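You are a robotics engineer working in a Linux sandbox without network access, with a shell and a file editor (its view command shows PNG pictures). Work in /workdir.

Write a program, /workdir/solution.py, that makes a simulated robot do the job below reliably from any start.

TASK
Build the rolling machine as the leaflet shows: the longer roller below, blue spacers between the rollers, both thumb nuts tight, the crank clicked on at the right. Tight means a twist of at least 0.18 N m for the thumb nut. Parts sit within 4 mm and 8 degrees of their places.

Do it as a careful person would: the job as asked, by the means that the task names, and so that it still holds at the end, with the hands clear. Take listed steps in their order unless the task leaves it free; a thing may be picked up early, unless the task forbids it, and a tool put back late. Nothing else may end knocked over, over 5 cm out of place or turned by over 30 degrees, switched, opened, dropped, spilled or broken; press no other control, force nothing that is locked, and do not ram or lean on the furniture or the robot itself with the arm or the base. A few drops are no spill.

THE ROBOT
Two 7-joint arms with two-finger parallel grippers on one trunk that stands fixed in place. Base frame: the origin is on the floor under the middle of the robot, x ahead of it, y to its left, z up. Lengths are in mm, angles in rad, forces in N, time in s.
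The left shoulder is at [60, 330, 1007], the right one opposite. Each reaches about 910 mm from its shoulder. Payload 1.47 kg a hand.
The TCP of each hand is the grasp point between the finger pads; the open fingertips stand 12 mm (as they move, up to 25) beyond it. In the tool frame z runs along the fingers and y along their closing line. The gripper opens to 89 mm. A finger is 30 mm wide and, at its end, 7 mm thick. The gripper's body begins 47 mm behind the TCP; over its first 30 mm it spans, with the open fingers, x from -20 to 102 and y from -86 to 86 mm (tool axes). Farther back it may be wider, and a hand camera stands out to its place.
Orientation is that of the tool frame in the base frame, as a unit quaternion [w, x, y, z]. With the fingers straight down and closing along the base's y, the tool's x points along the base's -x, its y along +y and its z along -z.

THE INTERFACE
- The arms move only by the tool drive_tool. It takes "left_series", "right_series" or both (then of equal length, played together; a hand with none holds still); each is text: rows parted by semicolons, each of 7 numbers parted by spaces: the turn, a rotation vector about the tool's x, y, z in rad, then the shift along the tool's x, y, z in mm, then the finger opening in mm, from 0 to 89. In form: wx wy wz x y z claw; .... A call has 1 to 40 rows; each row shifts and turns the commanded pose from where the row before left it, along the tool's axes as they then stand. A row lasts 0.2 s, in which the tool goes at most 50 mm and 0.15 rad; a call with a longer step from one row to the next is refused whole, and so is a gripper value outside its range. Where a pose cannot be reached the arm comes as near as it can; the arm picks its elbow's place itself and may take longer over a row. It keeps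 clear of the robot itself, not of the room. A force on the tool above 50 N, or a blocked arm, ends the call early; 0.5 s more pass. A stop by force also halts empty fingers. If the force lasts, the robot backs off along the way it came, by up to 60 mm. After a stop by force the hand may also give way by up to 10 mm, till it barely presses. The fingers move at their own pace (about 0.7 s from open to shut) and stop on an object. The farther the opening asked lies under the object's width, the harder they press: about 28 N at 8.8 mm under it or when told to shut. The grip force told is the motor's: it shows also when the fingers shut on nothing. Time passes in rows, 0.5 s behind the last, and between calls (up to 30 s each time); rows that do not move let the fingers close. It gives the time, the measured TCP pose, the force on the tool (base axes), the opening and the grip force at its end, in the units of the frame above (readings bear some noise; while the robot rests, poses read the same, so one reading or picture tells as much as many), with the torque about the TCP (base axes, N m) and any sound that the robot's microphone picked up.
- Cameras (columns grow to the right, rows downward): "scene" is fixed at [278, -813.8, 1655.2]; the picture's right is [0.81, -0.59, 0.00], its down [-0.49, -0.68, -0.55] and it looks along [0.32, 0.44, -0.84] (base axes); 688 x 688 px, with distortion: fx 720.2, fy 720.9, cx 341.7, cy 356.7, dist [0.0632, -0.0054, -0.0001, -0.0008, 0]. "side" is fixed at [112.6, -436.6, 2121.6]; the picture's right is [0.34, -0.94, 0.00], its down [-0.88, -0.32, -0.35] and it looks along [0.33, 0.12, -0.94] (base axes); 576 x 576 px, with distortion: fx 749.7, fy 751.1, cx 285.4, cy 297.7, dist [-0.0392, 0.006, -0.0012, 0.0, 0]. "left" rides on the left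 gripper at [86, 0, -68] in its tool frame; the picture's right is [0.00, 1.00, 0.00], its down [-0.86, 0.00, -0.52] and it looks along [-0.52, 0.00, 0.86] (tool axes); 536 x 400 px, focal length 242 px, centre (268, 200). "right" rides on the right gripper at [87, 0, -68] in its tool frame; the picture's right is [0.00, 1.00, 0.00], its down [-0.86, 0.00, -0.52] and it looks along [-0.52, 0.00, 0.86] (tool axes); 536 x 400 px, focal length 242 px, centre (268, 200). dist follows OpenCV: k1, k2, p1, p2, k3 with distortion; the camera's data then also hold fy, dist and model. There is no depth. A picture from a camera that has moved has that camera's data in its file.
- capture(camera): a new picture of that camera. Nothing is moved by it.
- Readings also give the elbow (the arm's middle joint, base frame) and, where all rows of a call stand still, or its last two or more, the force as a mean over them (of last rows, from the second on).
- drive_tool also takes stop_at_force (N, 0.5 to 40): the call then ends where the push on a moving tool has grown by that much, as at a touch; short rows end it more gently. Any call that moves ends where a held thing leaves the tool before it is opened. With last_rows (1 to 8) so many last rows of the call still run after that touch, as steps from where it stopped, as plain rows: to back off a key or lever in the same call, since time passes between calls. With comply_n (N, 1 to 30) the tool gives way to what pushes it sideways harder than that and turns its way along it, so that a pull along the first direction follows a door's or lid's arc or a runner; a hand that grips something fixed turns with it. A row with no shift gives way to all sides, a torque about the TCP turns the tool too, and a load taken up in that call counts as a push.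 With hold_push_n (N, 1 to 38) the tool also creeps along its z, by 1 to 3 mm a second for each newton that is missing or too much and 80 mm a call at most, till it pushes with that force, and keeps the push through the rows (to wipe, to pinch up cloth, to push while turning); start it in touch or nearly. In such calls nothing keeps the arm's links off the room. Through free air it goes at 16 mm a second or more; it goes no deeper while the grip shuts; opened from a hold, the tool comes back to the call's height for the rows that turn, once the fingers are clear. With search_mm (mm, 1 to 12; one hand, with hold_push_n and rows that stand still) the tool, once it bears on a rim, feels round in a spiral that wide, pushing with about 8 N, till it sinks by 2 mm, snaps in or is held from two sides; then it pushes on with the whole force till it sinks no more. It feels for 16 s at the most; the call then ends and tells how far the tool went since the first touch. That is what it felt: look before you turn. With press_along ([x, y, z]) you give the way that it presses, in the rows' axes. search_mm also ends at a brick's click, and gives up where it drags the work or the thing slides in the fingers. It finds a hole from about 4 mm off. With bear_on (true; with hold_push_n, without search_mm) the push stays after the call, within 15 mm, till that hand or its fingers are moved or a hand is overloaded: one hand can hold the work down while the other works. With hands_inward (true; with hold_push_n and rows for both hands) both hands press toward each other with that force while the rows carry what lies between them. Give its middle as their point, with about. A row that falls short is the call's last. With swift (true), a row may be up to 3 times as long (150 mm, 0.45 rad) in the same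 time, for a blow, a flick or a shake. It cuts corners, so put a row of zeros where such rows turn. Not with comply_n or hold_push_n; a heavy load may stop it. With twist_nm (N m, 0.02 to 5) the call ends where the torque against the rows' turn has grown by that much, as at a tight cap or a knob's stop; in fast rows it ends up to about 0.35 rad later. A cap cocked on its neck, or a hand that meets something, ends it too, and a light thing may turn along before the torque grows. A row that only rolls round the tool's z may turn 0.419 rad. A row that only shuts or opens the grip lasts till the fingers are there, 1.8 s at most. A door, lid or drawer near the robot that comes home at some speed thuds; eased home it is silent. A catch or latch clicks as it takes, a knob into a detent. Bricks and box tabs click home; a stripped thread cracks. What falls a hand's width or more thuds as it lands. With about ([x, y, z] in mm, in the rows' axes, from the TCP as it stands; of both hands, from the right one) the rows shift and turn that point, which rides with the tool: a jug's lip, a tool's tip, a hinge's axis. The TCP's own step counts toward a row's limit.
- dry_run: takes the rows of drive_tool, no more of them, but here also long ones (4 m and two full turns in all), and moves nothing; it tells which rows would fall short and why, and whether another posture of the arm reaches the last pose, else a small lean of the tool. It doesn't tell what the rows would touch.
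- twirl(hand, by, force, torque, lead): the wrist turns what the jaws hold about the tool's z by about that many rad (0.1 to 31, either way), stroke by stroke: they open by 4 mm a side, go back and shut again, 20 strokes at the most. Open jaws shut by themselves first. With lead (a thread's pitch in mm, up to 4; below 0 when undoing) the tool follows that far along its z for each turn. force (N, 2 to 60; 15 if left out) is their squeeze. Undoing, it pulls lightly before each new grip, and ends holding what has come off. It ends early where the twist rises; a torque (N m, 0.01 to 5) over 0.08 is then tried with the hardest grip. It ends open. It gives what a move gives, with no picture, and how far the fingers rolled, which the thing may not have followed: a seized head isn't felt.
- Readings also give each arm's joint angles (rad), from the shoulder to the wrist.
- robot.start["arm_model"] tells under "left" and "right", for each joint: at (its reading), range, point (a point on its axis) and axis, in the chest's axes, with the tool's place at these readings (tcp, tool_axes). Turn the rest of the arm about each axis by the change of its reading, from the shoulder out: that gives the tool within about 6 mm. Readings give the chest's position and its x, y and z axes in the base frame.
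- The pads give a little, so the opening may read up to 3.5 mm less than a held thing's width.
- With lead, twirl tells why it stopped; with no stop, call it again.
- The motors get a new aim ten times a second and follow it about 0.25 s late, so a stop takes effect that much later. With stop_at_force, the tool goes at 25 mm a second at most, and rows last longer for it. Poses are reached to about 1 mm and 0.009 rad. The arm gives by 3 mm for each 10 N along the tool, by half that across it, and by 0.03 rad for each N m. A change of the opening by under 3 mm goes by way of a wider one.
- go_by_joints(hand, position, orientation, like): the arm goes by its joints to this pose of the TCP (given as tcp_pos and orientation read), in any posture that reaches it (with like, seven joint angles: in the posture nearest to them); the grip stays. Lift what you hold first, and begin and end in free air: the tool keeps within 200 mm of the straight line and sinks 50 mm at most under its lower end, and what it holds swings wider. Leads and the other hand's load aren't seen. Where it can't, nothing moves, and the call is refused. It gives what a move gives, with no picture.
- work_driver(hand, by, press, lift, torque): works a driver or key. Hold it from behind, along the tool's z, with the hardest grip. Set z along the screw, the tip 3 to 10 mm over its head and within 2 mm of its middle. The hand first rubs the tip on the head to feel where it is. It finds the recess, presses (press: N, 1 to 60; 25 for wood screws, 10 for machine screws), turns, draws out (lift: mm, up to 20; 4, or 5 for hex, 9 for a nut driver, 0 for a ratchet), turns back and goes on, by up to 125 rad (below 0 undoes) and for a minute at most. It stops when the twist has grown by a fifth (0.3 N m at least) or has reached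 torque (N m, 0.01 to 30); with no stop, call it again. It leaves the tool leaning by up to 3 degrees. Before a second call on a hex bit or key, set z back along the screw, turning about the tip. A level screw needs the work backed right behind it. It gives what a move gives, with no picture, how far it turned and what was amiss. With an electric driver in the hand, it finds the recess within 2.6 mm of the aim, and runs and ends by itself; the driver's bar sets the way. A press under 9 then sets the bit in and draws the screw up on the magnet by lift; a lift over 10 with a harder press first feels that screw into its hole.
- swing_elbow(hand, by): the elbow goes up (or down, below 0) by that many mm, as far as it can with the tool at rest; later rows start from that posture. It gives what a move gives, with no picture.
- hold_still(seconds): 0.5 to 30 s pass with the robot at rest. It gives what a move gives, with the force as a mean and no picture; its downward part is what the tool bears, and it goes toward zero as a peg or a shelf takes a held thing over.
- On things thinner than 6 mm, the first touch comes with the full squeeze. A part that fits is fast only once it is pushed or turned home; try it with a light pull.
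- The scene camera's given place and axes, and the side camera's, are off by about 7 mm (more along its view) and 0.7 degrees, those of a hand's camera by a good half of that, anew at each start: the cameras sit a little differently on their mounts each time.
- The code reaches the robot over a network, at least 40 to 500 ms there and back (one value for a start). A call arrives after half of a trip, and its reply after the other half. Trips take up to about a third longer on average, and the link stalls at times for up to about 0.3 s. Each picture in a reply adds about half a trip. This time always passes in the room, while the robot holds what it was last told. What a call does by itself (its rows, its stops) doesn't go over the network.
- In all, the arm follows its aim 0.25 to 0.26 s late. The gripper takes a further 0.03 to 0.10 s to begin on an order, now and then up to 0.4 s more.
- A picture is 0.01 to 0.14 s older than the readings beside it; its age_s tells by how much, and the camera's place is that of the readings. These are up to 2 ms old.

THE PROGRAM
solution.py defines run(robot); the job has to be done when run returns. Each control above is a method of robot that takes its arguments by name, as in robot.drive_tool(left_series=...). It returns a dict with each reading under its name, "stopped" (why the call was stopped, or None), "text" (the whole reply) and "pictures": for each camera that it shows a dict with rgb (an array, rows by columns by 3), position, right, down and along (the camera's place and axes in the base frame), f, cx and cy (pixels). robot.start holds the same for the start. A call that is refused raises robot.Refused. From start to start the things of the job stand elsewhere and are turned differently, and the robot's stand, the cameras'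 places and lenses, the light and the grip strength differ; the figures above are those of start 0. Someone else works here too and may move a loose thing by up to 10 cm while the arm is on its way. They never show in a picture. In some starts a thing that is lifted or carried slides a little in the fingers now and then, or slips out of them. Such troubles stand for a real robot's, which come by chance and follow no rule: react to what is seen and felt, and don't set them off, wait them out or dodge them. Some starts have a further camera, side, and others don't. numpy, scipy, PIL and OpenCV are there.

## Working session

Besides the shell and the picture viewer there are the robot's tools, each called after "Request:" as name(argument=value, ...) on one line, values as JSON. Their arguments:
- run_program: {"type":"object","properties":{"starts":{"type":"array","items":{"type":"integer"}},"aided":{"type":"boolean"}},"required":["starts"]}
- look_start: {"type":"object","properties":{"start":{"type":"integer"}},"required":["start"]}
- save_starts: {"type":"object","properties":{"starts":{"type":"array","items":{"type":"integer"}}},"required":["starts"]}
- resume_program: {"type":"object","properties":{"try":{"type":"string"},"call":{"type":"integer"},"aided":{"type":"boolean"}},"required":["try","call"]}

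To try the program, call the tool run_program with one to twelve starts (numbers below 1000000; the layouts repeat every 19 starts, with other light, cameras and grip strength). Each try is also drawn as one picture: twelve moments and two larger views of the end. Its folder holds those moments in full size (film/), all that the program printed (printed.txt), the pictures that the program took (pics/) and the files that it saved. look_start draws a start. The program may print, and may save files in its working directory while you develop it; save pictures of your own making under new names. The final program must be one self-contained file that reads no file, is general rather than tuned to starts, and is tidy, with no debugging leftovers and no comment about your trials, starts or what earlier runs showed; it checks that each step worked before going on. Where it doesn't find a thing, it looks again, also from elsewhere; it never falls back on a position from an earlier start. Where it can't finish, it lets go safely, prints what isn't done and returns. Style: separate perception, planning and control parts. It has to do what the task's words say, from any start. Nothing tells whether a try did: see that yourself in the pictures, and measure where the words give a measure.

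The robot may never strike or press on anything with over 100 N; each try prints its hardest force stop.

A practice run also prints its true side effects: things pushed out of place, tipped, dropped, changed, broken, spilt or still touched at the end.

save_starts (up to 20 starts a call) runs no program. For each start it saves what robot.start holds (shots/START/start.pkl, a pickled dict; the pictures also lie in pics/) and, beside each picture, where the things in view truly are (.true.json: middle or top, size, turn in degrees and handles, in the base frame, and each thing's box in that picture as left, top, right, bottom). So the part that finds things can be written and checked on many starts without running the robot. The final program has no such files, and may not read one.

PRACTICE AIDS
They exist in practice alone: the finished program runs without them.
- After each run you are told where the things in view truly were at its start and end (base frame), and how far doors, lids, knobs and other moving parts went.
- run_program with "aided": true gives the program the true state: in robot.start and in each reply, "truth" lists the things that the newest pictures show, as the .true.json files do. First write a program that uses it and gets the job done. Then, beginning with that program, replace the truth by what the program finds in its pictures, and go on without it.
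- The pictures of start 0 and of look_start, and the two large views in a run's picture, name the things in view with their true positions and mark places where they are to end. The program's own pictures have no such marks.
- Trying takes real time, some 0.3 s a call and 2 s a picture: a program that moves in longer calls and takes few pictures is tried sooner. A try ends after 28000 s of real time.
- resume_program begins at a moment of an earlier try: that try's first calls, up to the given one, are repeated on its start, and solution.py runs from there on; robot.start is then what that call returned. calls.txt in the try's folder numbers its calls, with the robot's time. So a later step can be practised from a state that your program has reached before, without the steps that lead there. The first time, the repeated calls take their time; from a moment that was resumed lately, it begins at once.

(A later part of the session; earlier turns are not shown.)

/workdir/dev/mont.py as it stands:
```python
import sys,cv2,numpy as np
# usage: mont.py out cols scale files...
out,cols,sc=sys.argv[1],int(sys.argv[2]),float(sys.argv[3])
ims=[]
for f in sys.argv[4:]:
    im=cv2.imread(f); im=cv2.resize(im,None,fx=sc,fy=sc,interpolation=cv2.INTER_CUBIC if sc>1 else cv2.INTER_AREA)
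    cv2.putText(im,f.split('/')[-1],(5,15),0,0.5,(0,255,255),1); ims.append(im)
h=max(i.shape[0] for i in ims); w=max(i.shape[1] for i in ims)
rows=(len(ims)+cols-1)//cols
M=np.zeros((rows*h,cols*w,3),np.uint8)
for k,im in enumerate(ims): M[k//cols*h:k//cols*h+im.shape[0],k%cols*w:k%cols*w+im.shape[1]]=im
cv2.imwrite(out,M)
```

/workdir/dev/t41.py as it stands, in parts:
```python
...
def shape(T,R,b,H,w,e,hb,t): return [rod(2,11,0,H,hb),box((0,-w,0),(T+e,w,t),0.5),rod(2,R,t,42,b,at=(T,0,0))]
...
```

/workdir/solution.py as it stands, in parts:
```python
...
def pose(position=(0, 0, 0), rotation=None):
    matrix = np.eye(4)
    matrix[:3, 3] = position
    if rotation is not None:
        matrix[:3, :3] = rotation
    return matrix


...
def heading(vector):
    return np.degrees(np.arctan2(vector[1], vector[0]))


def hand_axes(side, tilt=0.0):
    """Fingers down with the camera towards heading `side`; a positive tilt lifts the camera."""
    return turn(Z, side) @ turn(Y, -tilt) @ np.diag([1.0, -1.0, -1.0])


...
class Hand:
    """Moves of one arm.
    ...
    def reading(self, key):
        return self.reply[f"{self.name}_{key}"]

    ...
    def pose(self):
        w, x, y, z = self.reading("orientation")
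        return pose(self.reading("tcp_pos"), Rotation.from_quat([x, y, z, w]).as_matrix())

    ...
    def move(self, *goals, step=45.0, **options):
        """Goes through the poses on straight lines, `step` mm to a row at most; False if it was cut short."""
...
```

Request:
resume_program(try="038_start206", call=327, aided=true)

```text
start 206: the program crashed; ended at 835 s after 10 calls; force stops 0; side effects: roller crank on the floor; picture: runs/039_start206/film.png
truly, at the start (base frame, mm): drive roller middle [372.0, -47.0, 762.0], turned 173.0 degrees; plain roller middle [443.0, -46.0, 762.0], turned 173.0 degrees; bridge plate middle [522.0, -56.0, 764.0], turned -97.0 degrees; feed plate middle [616.0, -67.0, 768.0], turned -97.0 degrees; gap spacer middle [377.0, -381.0, 747.0], turned -26.0 degrees; pressure block middle [341.0, -321.0, 749.0], turned 171.0 degrees; gap spacer middle [449.0, -415.0, 747.0], turned -71.0 degrees; pressure block middle [425.0, -485.0, 749.0], turned -7.0 degrees; crank middle [553.0, -428.0, 761.0], turned -88.0 degrees; thumb nut middle [335.0, -557.0, 747.0], turned -86.0 degrees; thumb nut middle [382.0, -443.0, 747.0], turned -67.0 degrees; parts rack middle [504.0, -54.0, 750.0], turned -97.0 degrees; chimney middle [455.0, 198.0, 771.0], turned -90.0 degrees; roof spot middle [370.0, 205.0, 746.0], turned -90.0 degrees; window panel middle [465.0, 229.0, 767.0], turned -90.0 degrees; picket fence middle [535.0, 216.0, 772.0], turned -90.0 degrees
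truly, at the end (base frame, mm): drive roller middle [511.0, -260.0, 810.0], turned 180.0 degrees; plain roller middle [509.0, -250.0, 840.0], turned 0.0 degrees; bridge plate middle [510.0, -250.0, 871.0], turned -90.0 degrees; feed plate middle [457.0, -250.0, 826.0], turned -90.0 degrees; gap spacer middle [510.0, -167.0, 825.0], turned -90.0 degrees; pressure block middle [510.0, -167.0, 857.0], turned 90.0 degrees; gap spacer middle [510.0, -333.0, 825.0], turned -90.0 degrees; pressure block middle [510.0, -333.0, 857.0], turned 90.0 degrees; crank middle [884.0, -837.0, 10.0], turned -90.0 degrees; thumb nut middle [529.0, -167.0, 882.0], turned -61.0 degrees; thumb nut middle [491.0, -333.0, 882.0], turned -74.0 degrees; door panel middle [465.0, 329.0, 776.0], turned -90.0 degrees; roof spot middle [310.0, 325.0, 746.0], turned -90.0 degrees; roof spot middle [310.0, 265.0, 746.0], turned -90.0 degrees; roof spot middle [370.0, 325.0, 746.0], turned -90.0 degrees; roof spot middle [370.0, 265.0, 746.0], turned -90.0 degrees
None [481.5, -511.6, 866.7] [0.001, 0.923, 0.385, 0.001] 28.3 0.1 [-0.4, -0.3, -0.3] thud [-0.475, 0.098, 0.07, 2.234, -0.007, 0.806, -1.192]
at once [([883.0, -837.0, 10.0], -90.0, 93)]
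0 right None [([884.0, -837.0, 10.0], -90.0, 90)]
0 scene None [([884.0, -837.0, 10.0], -90.0, 90)]
1 right None [([884.0, -837.0, 10.0], -90.0, 90)]
1 scene None [([884.0, -837.0, 10.0], -90.0, 90)]
2 right None [([884.0, -837.0, 10.0], -90.0, 90)]
2 scene None [([884.0, -837.0, 10.0], -90.0, 90)]
3 right None [([884.0, -837.0, 10.0], -90.0, 90)]
3 scene None [([884.0, -837.0, 10.0], -90.0, 90)]
None [([884.0, -837.0, 10.0], -90.0, 90)]
probe only
```

```bash
cd /workdir; cp old/solution_final_038.py solution.py
```

```text
(no output)
```

```bash
cd /workdir; python3 dev/mont.py pics/m206.png 3 0.8 runs/038_start206/pics/361_right.png runs/038_start206/pics/363_right.png runs/038_start209/pics/340_right.png; awk '$1>=308 && $1<=328' runs/038_start206/calls.txt | awk '{printf "%s:%s:%s ", $1,$2,substr($4,1,3)}'; echo; sed -n '/^GRIP_DEPTHS/,/^class Hand:/p' solution.py | head -290
```

```text
308:798.1:dri 309:799.0:dri 310:802.7:dri 311:803.8:dri 312:806.1:dri 313:807.6:dri 314:811.0:dri 315:811.2:cap 316:814.3:dri 317:814.6:cap 318:815.7:dri 319:816.6:dri 320:818.3:dri 321:819.1:dri 322:820.0:dri 323:821.3:dri 324:823.0:dri 325:825.2:dri 326:828.1:dri 327:829.3:dri 328:833.8:dri 
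GRIP_DEPTHS = {"spacer": 8, "pressure block": 11, "thumb nut": 11}


def way_in(kind):
    """Shifts from its seat, in the frame's axes, at which the part is looked at, brought on, lined up and let go."""
    level = seat(kind, 0)[2, 3]
    if kind == "crank":
        return np.outer([STUB_END - STUB_ROOT + 12, STUB_END - STUB_ROOT + 4, 0], -Y)
    if kind == "feed plate":
        over_pins = PIN_TOP + 8 - level
        return np.array([(-12, 0, STUD_TOP + 8 - level), (-12, 0, over_pins), (0, 0, over_pins), (0, 0, 0)])
    if kind in SLIDERS:
        return np.outer(POST_TOP - level + np.array([24, 2, GRIP_DEPTHS[kind] + 1 - HEIGHTS[kind]]), Z)
    over = (POST_TOP + 17 if "roller" in kind else STUD_TOP + 3) - level
    return np.outer([over + 8, over, 0], Z)


@dataclass(eq=False)
class Grip:
    tool: np.ndarray    # the tool's pose in the part's axes
    width: float
    opening: float      # on the way to the part
    cost: float = 0.0
    slack: float = 2.5  # by how much the width may be off
    slanted: bool = False   # whether the hand comes and goes along its fingers, and not from straight above

    def back(self, tool):
        """The direction in which the hand leaves from the tool pose."""
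        return -tool[:3, 2] if self.slanted else Z

    @property
    def release(self):
        """The opening for letting go."""
        return self.width + 6


def grip_at(point, depth, side, tilt, width, opening, cost=0.0, aside=0.0):
    """A grip that has the part's `point` `depth` behind the shut fingertips and `aside` towards the camera."""
    tool = pose(point, hand_axes(side, tilt)) @ pose((-aside, 0, depth - fingertip(width)))
    return Grip(tool, width, opening, cost)


def fitting_grips(kind):
    """Grips in which the part can be put into the machine."""
    if "roller" in kind:
        return [grip_at((0, 0, 0), 7, side, 15, 28, 46) for side in (90, -90)]
    if kind == "bridge plate":
        return [grip_at((0, 0, 4), depth, side, tilt, 56, 74, cost) for side in (90, -90)
                for depth, tilt, cost in ((9, 0, 0), (9, 15, 1), (9, 30, 2), (3, 0, 2))]
    if kind == "feed plate":
        return [grip_at((0, y, 16), 10.5 - tilt / 5, side, tilt, 6, 20, abs(tilt - 10) / 10, -tilt / 4)
                for y in (66.5, -66.5) for side in (0, 180) for tilt in (0, 10, 20)]
    if kind == "crank":
        return [grip_at((0, 0, 12.5), 6, 0, 45, 22, 40, aside=-7)]
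    width, sides = (14, (0, 180)) if kind in SLIDERS else (27.5, range(0, 360, 30))
    return [grip_at((0, 0, HEIGHTS[kind]), GRIP_DEPTHS[kind], side, 0, width, width + 16) for side in sides]


def pinch(part, handle, side, tilt, room, shift=(0, 0, 0)):
    """A grip on a handle of the resting part, with the fingers just clear of what it rests on.

    The fingers open by `room` more than it is wide; `shift` is along the camera's heading and up.
    """
    axes = turn(Z, side)
    corners = apply(part.pose, handle) @ axes
    low, high = corners.min(axis=0), corners.max(axis=0)
    point, width = axes @ (low + high) / 2, high[1] - low[1]
    aside, lean = -tilt / 5, np.radians(abs(tilt))
    depth = min((point[2] - part.foot[2] - 2 - (15.5 - abs(aside)) * np.sin(lean)) / np.cos(lean), 7)
    tool = grip_at(point + axes @ shift, depth, side, tilt, width, 0, aside=aside).tool
    grip = Grip(inverse(part.pose) @ tool, width, width + room, slack=max(7, width - 13))
    on_pad = apply(inverse(tool), point)
    holds = abs(on_pad[0]) < 16 and on_pad[2] < fingertip(width) + 2
    return grip if holds and clearance(grip.tool, grip.opening, shape_points(part.kind)) > 2 else None


def handles(kind):
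    """The corners of those pieces of a small part that can be pinched, each with a cost."""
    if kind == "crank":
        return [(SHAPES[kind][0], 0), (np.maximum(KNOB, (0, -99, 14)), 1.5)]
    return [(np.concatenate(SHAPES[kind]), 0)]


def square_side(part):
    """A heading along one of the part's level axes."""
    return heading(part.pose[:, np.abs(part.pose[2, :3]).argmin()])


def carrying_grips(part, tilts=(0, 15, -15, 30, 45)):
    """Grips that meet a small part squarely, and will do for laying it somewhere else."""
    sides = square_side(part) + np.arange(0, 360, 30 if part.kind not in SLIDERS and part.flat else 90)
    grips = []
    for (handle, cost), side, tilt in itertools.product(handles(part.kind), sides, tilts):
        grip = pinch(part, handle, side, tilt, 16) or pinch(part, handle, side, tilt, 10)
        if grip:
            grips.append(replace(grip, cost=cost + abs(tilt - tilts[0]) / 15))
    return grips


def cramped_grips(part):
    """Grips for carrying a small part out of a tight place: askew, off centre, opened less, or from the side."""
    shifts = [(along, 0, up) for along in (0, 5, -5, 10, -10) for up in (0, 6)]
    ways = itertools.product(handles(part.kind), np.arange(0, 360, 22.5), (0, 20, -20, 40, 58), shifts)
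    grips = []
    for (handle, cost), askew, tilt, shift in ways:
        grip = pinch(part, handle, square_side(part) + askew, tilt, 10, shift)
        if grip:
            extra = (askew % 90 > 0) + abs(tilt) / 40 + np.linalg.norm(shift) / 6
            grips.append(replace(grip, cost=cost + extra, slanted=tilt > 0))
    return grips


def tipped(part, grip, angle):
    """The part's rotation once the hand has swung it by the angle about the closing line."""
    return turn((part.pose @ grip.tool)[:3, 1], -angle) @ part.pose[:3, :3]


def toppled(part, grip):
    """The part's rotation once it has been tipped onto its next face; a slider is the same either way up."""
    if part.kind == "crank" and part.pose[2, 2] < -0.5:     # set on its end, it falls on its side
        return turn(Z, heading(part.pose[:3, 0])) @ turn(X, 90)
    rotation = tipped(part, grip, 90)
    return rotation @ turn(X, 180) if part.kind in SLIDERS and rotation[2, 2] < -0.9 else rotation


def onward_grips(part):
    """Grips for fitting an upright part, or for tipping another one nearer to upright."""
    if part.upright:
        return fitting_grips(part.kind)
    return [grip for grip in carrying_grips(part, (55, 45)) if toppled(part, grip)[2, 2] > part.pose[2, 2] + 0.5]


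def near(points, place, radius):
    return points[np.linalg.norm(points[:, :2] - place[:2], axis=1) < radius]


def gap_to(part, others):
    return min((KDTree(other.points).query(part.points)[0].min() for other in others), default=np.inf)


@dataclass
class Plan:
    part: Part
    grip: Grip
    target: np.ndarray      # where the part is let go: its seat in the frame's axes, or a place in the base frame
    rest: Part = None       # how it lies afterwards, if it is only laid somewhere else


LOOK_HEIGHTS = (70, 30)
SPOTS = [(x, y, 0) for y in (-250, -290, -210, -330) for x in (-20, -70, 30, -120)]
SWING = 75


def spots_on_table(scene):
    spots = apply(scene.frame, SPOTS)
    return spots[scene.room[WORKSPACE.cell(spots)] > 60]


def barest_spot(scene):
    spots = spots_on_table(scene)
    return spots[KDTree(scene.obstacles()).query(spots)[0].argmax()]


class Planner:
    """Plans what to do with one loose part, among all the other things."""

    def __init__(self, kinematics, scene, part):
        self.kinematics, self.scene, self.part = kinematics, scene, part
        self.obstacles = scene.obstacles(part)

    def cost(self, tool, grip, level, back=Z):
        """How awkward it is to come into the tool pose over the level from `back`; infinite where it can't be done."""
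        fingers, body = (np.concatenate(placed(shape, tool))[:, 2].min() - level
                         for shape in (gripper_shape(grip.width), [*PALM, CAMERA_BODY]))
        if fingers < 0 or body < 8:
            return np.inf
        way, obstacles, gap = LOOK_HEIGHTS[0] * back, near(self.obstacles, tool[:3, 3], 300), 12
        moves = ((tool, grip.width, 0 * Z), (tool, grip.opening, way), (shifted(tool, way), grip.opening, 120 * Z))
        for start, opening, shift in moves:
            gap = min(gap, clearance(start, opening, obstacles, shift) + (0 if shift.any() else 1))
            if gap < 1.5:
                return np.inf
        postures = [self.kinematics.solve(each) for each in (tool, shifted(tool, way))]
        if any(angles is None for angles in postures):
            return np.inf
        failures = sum(max(difference(tool, failed)) < 12 for failed in self.scene.failed)
        return grip.cost + self.kinematics.strain(postures[1]) + (12 - gap) / 4 + 5 * failures

    def snags(self, part, back):
        """Whether the part would meet something as it is drawn out that way and then lifted."""
        way = LOOK_HEIGHTS[0] * back
        hulls = swept(part.solids, way) + swept(placed(part.solids, pose(way)), 120 * Z)
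        obstacles = near(self.obstacles, part.foot, 130)
        return least_gap(hulls, obstacles[obstacles[:, 2] > part.foot[2] + 12]) < -0.5

    def ranked(self, part, grips, enough=24):
        """Grips in which the part can be taken, as (cost, grip), the best first."""
        level = min(part.foot[2], self.scene.table + 8) if part.kind in LONG_PARTS else part.foot[2]
        options = []
        for grip in sorted(grips, key=lambda grip: grip.cost):
            tool = part.pose @ grip.tool
            cost = self.cost(tool, grip, level, grip.back(tool))
            if np.isfinite(cost) and (part.kind in LONG_PARTS or not self.snags(part, grip.back(tool))):
                options.append((cost, grip))
            if len(options) == enough:
                break
        return sorted(options, key=lambda option: option[0])

    def fitting(self, end):
        """The best way to take the part straight to its seat; None if there is none."""
        part, frame, kinematics = self.part, self.scene.frame, self.kinematics
        options = []
        for cost, grip in self.ranked(part, fitting_grips(part.kind) if part.upright else []):
            for symmetry in symmetries(part.kind):
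                target = seat(part.kind, end) @ symmetry
                tools = [frame @ shifted(target, shift) @ grip.tool for shift in way_in(part.kind)]
                roll = abs(np.radians(kinematics.bearing(tools[-1]) - kinematics.side(tools[-1])))
                if roll < 2.6:
                    options.append((cost + roll, tools, Plan(part, grip, target)))
        obstacles = near(self.obstacles, frame[:3, 3], 300)
        for _, tools, plan in sorted(options, key=lambda option: option[0]):
            if all(kinematics.solve(tool) is not None and clearance(tool, plan.grip.release, obstacles) > 0
                   for tool in tools):
                return plan
        return None

    def laying(self, grip, swing, spot):
        """A way to lay the part on the spot, swung over by `swing`, and what that and taking it again cost."""
        part, table = self.part, self.scene.table
        rest = Part(part.kind, spot @ resting(part.kind, toppled(part, grip) if swing else part.pose[:3, :3]))
        if any(len(near(self.obstacles, solid.mean(axis=0), 35)) for solid in rest.solids):
            return np.inf, None
        place = spot @ resting(part.kind, tipped(part, grip, swing))
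        fingers = np.concatenate(placed(gripper_shape(grip.width), place @ grip.tool))[:, 2].min()
        place = shifted(place, max(table + 0.5 - fingers, 0) * Z)
        cost = self.cost(place @ grip.tool, grip, table)
        onward = self.ranked(rest, onward_grips(rest), 2) if np.isfinite(cost) else []
        return (cost + onward[0][0], Plan(part, grip, place, rest)) if onward else (np.inf, None)

    def moving(self):
        """The best way to lay a small part on a bare spot, nearer to upright if it can be; None if there is none."""
        part = self.part
        if part.kind in LONG_PARTS:
            return None
        ways = [] if part.upright else [(onward_grips, SWING)]
        for grips, swing in [*ways, (carrying_grips, 0), (cramped_grips, 0)]:
            takings = self.ranked(part, grips(part))[:4]
            for spot in spots_on_table(self.scene):
                options = [(first + cost, plan) for first, grip in takings for yaw in range(0, 360, 30)
                           for cost, plan in [self.laying(grip, swing, pose(spot, turn(Z, yaw)))] if plan]
                if options:
                    return min(options, key=lambda option: option[0])[1]
        return None


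def make_plan(kinematics, scene, kind, end):
    """What to do next for fitting a part of the kind: take one, lay one out, or clear a neighbour away."""
    parts = scene.loose_of(kind)
    planners = [Planner(kinematics, scene, part) for part in parts]
    neighbours = sorted((other for other in scene.loose if other.kind != kind and gap_to(other, parts) < 60),
                        key=lambda other: gap_to(other, parts))
    plans = itertools.chain((planner.fitting(end) for planner in planners), (planner.moving() for planner in planners),
                            (Planner(kinematics, scene, other).moving() for other in neighbours))
    return next((plan for plan in plans if plan), None)


def camera_pose(position, side, tilt):
    """The tool pose that brings the camera to the position."""
    return pose(position, hand_axes(side, tilt)) @ pose(-CAMERA_IN_TOOL)


# =============================================================================
# Control
# =============================================================================
class Mishap(Exception):
    """A step didn't go as planned; the job may try it again."""


class Refusal(Mishap):
    """The robot refused a call, and nothing has moved."""


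class Impasse(Exception):
    """The job can't go on."""


class Hand:
```

View /workdir/pics/m206.png

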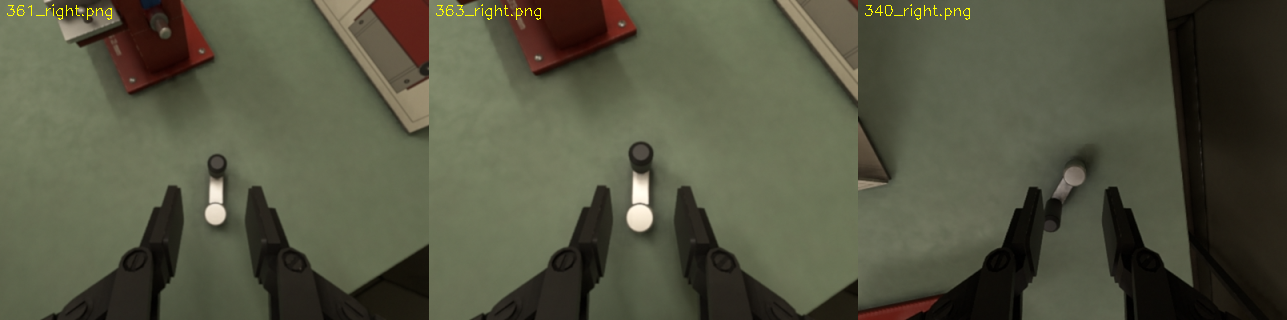

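```bash
cd /workdir; cat > dev/p_carry.py <<'EOF'


def run(robot):
    def where(r):
        return [(t["centre"], t["yaw"], t["tilt"]) for t in r.get("truth", []) if t["name"] == "crank"]
    hand = Hand(robot, "right")
    hand.opening = ASK
    print("asked", ASK, "from", hand.pose[:3, 3], hand.pose[:3, 2].round(2), heading(hand.pose[:3, 0]).round(), hand.width, hand.reading("gripper_force"), where(robot.start))
    p = np.array([481.5, -511.6, 866.7 + JIT])
    hand.move(pose(p, hand_axes(heading(hand.pose[:3, 0]))), pose(p, hand_axes(0)), pose(p, hand_axes(-90)))
    print(hand.reply["time"], hand.reply["stopped"], hand.pose[:3, 3], heading(hand.pose[:3, 0]).round(), hand.width, hand.reading("gripper_force"), hand.sounds, where(hand.reply))
    robot.hold_still(seconds=2)
    print(where(robot.capture(camera="scene")), where(robot.capture(camera="right")))
    raise SystemExit("probe only")
EOF
(cat old/solution_final_038.py; echo "ASK, JIT = 0, 0"; cat dev/p_carry.py) > solution.py
```

```text
(no output)
```

Request:
resume_program(try="038_start206", call=325, aided=true)

```text
start 206: the program crashed; ended at 834 s after 4 calls; force stops 0; side effects: roller crank is still touched; picture: runs/040_start206/film.png
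truly, at the start (base frame, mm): drive roller middle [372.0, -47.0, 762.0], turned 173.0 degrees; plain roller middle [443.0, -46.0, 762.0], turned 173.0 degrees; bridge plate middle [522.0, -56.0, 764.0], turned -97.0 degrees; feed plate middle [616.0, -67.0, 768.0], turned -97.0 degrees; gap spacer middle [377.0, -381.0, 747.0], turned -26.0 degrees; pressure block middle [341.0, -321.0, 749.0], turned 171.0 degrees; gap spacer middle [449.0, -415.0, 747.0], turned -71.0 degrees; pressure block middle [425.0, -485.0, 749.0], turned -7.0 degrees; crank middle [553.0, -428.0, 761.0], turned -88.0 degrees; thumb nut middle [335.0, -557.0, 747.0], turned -86.0 degrees; thumb nut middle [382.0, -443.0, 747.0], turned -67.0 degrees; parts rack middle [504.0, -54.0, 750.0], turned -97.0 degrees; chimney middle [455.0, 198.0, 771.0], turned -90.0 degrees; roof spot middle [370.0, 205.0, 746.0], turned -90.0 degrees; window panel middle [465.0, 229.0, 767.0], turned -90.0 degrees; picket fence middle [535.0, 216.0, 772.0], turned -90.0 degrees
truly, at the end (base frame, mm): drive roller middle [511.0, -260.0, 810.0], turned 180.0 degrees; plain roller middle [509.0, -250.0, 840.0], turned 0.0 degrees; bridge plate middle [510.0, -250.0, 871.0], turned -90.0 degrees; feed plate middle [457.0, -250.0, 826.0], turned -90.0 degrees; gap spacer middle [510.0, -167.0, 825.0], turned -90.0 degrees; pressure block middle [510.0, -167.0, 857.0], turned 90.0 degrees; gap spacer middle [510.0, -333.0, 825.0], turned -90.0 degrees; pressure block middle [510.0, -333.0, 857.0], turned 90.0 degrees; crank middle [482.0, -525.0, 840.0], turned -90.0 degrees; thumb nut middle [529.0, -167.0, 882.0], turned -61.0 degrees; thumb nut middle [491.0, -333.0, 882.0], turned -74.0 degrees;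 door panel middle [465.0, 329.0, 776.0], turned -90.0 degrees; roof spot middle [310.0, 325.0, 746.0], turned -90.0 degrees; roof spot middle [310.0, 265.0, 746.0], turned -90.0 degrees; roof spot middle [370.0, 325.0, 746.0], turned -90.0 degrees; roof spot middle [370.0, 265.0, 746.0], turned -90.0 degrees
asked 0 from [ 478.2 -525.5  833. ] [ 0.33  0.62 -0.71] 62.0 21.6 28.2 [([492.0, -500.0, 825.0], 62.0, 0)]
830.9 None [ 481.9 -510.7  866.9] -90.0 21.6 27.6  [([482.0, -525.0, 840.0], -90.0, 48)]
[([482.0, -525.0, 840.0], -90.0, 48)] [([482.0, -525.0, 840.0], -90.0, 48)]
probe only
```

```bash
cd /workdir; cp old/solution_final_038.py solution.py; ls runs/038_start209/pics | grep png | tail -34 | head -18 | tr '\n' ' '; python3 - <<'EOF'
import cv2
im=cv2.imread('runs/038_start209/film/10_850s.png'); print(im.shape)
h,w=im.shape[:2]
c=im[int(h*.3):int(h*.7),int(w*.35):int(w*.9)]
cv2.imwrite('pics/m209.png',cv2.resize(c,None,fx=2,fy=2,interpolation=cv2.INTER_CUBIC))
EOF
```

```text
211_right.png 222_right.png 224_right.png 226_right.png 238_right.png 249_right.png 251_right.png 253_right.png 265_right.png 278_right.png 280_right.png 282_right.png 294_right.png 309_right.png 311_right.png 313_right.png 323_right.png 336_right.png (400, 640, 3)
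```

View /workdir/pics/m209.png

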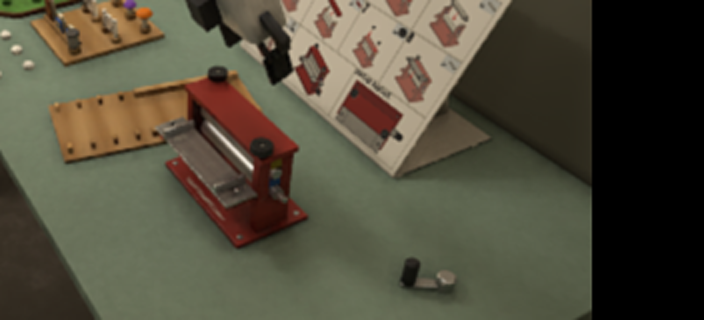

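```bash
cd /workdir; cat > solution.py <<'EOF'
import cv2
def run(robot):
    s = robot.start
    print(s["stopped"], s["right_tcp_pos"], s["right_orientation"], s["right_gripper_width"], s["right_contact_force"], s["right_torque"], s["right_joint angles"], s["right_elbow"])
    for cam in ("right", "scene"):
        r = robot.capture(camera=cam)
        cv2.imwrite(f"probe_{cam}.png", r["pictures"][cam]["rgb"][..., ::-1])
        print(cam, [t for t in r.get("truth", []) if t["name"] in ("crank", "leaflet")])
    raise SystemExit("probe only")
EOF
```

```text
(no output)
```

Request:
resume_program(try="038_start204", call=375, aided=true)

```text
start 204: the program crashed; ended at 904 s after 2 calls; force stops 0; side effects: roller crank is still touched; picture: runs/041_start204/film.png
truly, at the start (base frame, mm): drive roller middle [486.0, -83.0, 762.0], turned 172.0 degrees; plain roller middle [556.0, -83.0, 762.0], turned 172.0 degrees; bridge plate middle [635.0, -93.0, 764.0], turned -97.0 degrees; feed plate middle [729.0, -105.0, 768.0], turned -97.0 degrees; gap spacer middle [520.0, -440.0, 747.0], turned -9.0 degrees; pressure block middle [699.0, -354.0, 749.0], turned -162.0 degrees; gap spacer middle [459.0, -574.0, 747.0], turned -126.0 degrees; pressure block middle [516.0, -370.0, 749.0], turned 178.0 degrees; crank middle [690.0, -454.0, 761.0], turned -83.0 degrees; thumb nut middle [474.0, -497.0, 747.0], turned -111.0 degrees; thumb nut middle [552.0, -533.0, 747.0], turned 30.0 degrees; roof spot middle [410.0, 155.0, 746.0], turned -90.0 degrees; chimney middle [555.0, 148.0, 771.0], turned -90.0 degrees; roof spot middle [470.0, 155.0, 746.0], turned -90.0 degrees
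truly, at the end (base frame, mm): drive roller middle [611.0, -311.0, 810.0], turned 180.0 degrees; plain roller middle [610.0, -301.0, 840.0], turned 0.0 degrees; bridge plate middle [610.0, -300.0, 871.0], turned -90.0 degrees; feed plate middle [557.0, -300.0, 826.0], turned -90.0 degrees; gap spacer middle [610.0, -383.0, 825.0], turned 90.0 degrees; pressure block middle [610.0, -217.0, 856.0], turned -90.0 degrees; gap spacer middle [610.0, -217.0, 825.0], turned -88.0 degrees; pressure block middle [610.0, -384.0, 856.0], turned -90.0 degrees; crank middle [610.0, -429.0, 842.0], turned 103.0 degrees; thumb nut middle [629.0, -217.0, 882.0], turned -114.0 degrees; thumb nut middle [591.0, -383.0, 882.0], turned 27.0 degrees; leaflet middle [916.0, -263.0, 873.0], turned -87.0 degrees; roof spot middle [410.0, 275.0, 746.0], turned -90.0 degrees; parts rack middle [619.0, -91.0, 750.0], turned -97.0 degrees; roof spot middle [410.0, 215.0, 746.0], turned -90.0 degrees; roof spot middle [470.0, 275.0, 746.0], turned -90.0 degrees
stopped in row 2 (right hand): the force on the tool changed by as much as was asked; the commanded pose now lies on the row's line, as far along as the tool got [611.1, -456.2, 869.2] [0.271, -0.652, 0.653, 0.273] 22.1 [-0.5, 0.8, -0.6] [0.0, -0.02, -0.04] [-0.363, 0.717, -0.187, 1.414, 0.777, 1.536, 0.799] [271.3, -421.2, 1192.6]
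right [{'name': 'crank', 'centre': [609.0, -429.0, 842.0], 'size': [64.0, 22.0, 42.0], 'yaw': 103.0, 'tilt': 110, 'foot_top_z': [804.0, 880.0]}, {'name': 'leaflet', 'centre': [916.0, -263.0, 873.0], 'size': [420.0, 193.0, 265.0], 'yaw': -87.0, 'tilt': 0, 'foot_top_z': [740.0, 1005.0]}]
scene [{'name': 'crank', 'centre': [609.0, -429.0, 842.0], 'size': [64.0, 22.0, 42.0], 'yaw': 103.0, 'tilt': 110, 'foot_top_z': [804.0, 880.0]}, {'name': 'leaflet', 'centre': [916.0, -263.0, 873.0], 'size': [420.0, 193.0, 265.0], 'yaw': -87.0, 'tilt': 0, 'foot_top_z': [740.0, 1005.0]}]
probe only
```

```bash
cd /workdir; cp old/solution_final_038.py solution.py; d=runs/041_start204; python3 dev/mont.py pics/m204.png 2 0.9 $(find $d -name 'probe_*.png' | sort)
```

```text
(no output)
```

View /workdir/pics/m204.png

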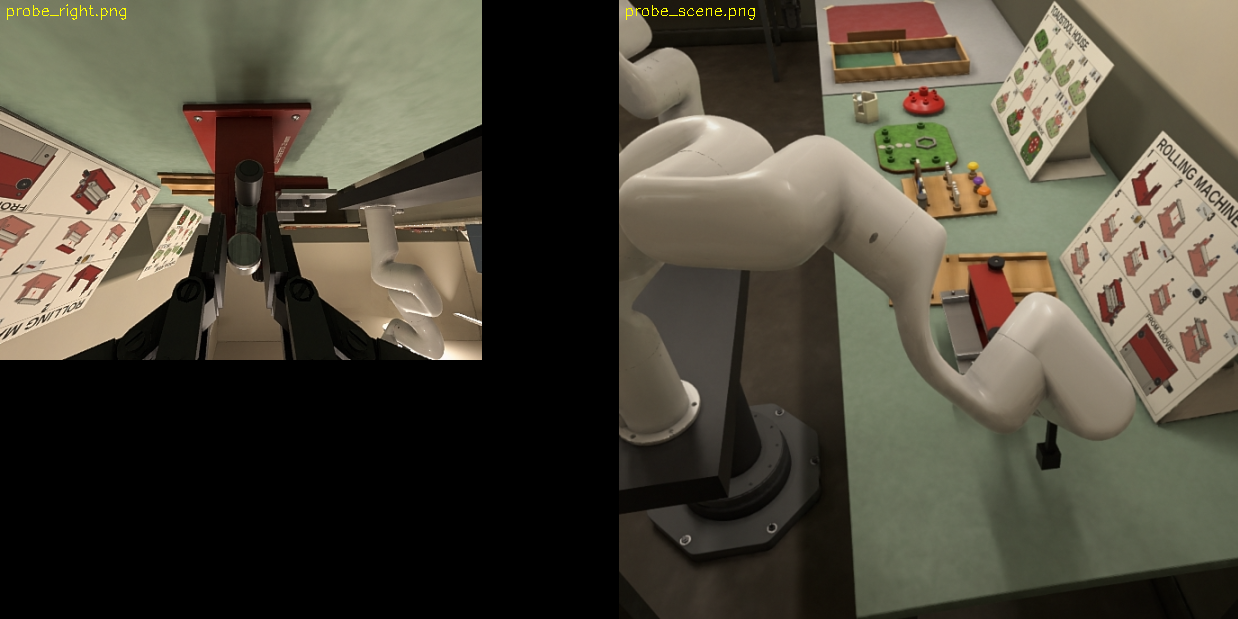

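```bash
cd /workdir; md5sum solution.py runs/038_start200/solution.py
```

```text
9f09fcf732b3c2b291518e7a74332ebb  solution.py
9f09fcf732b3c2b291518e7a74332ebb  runs/038_start200/solution.py
```

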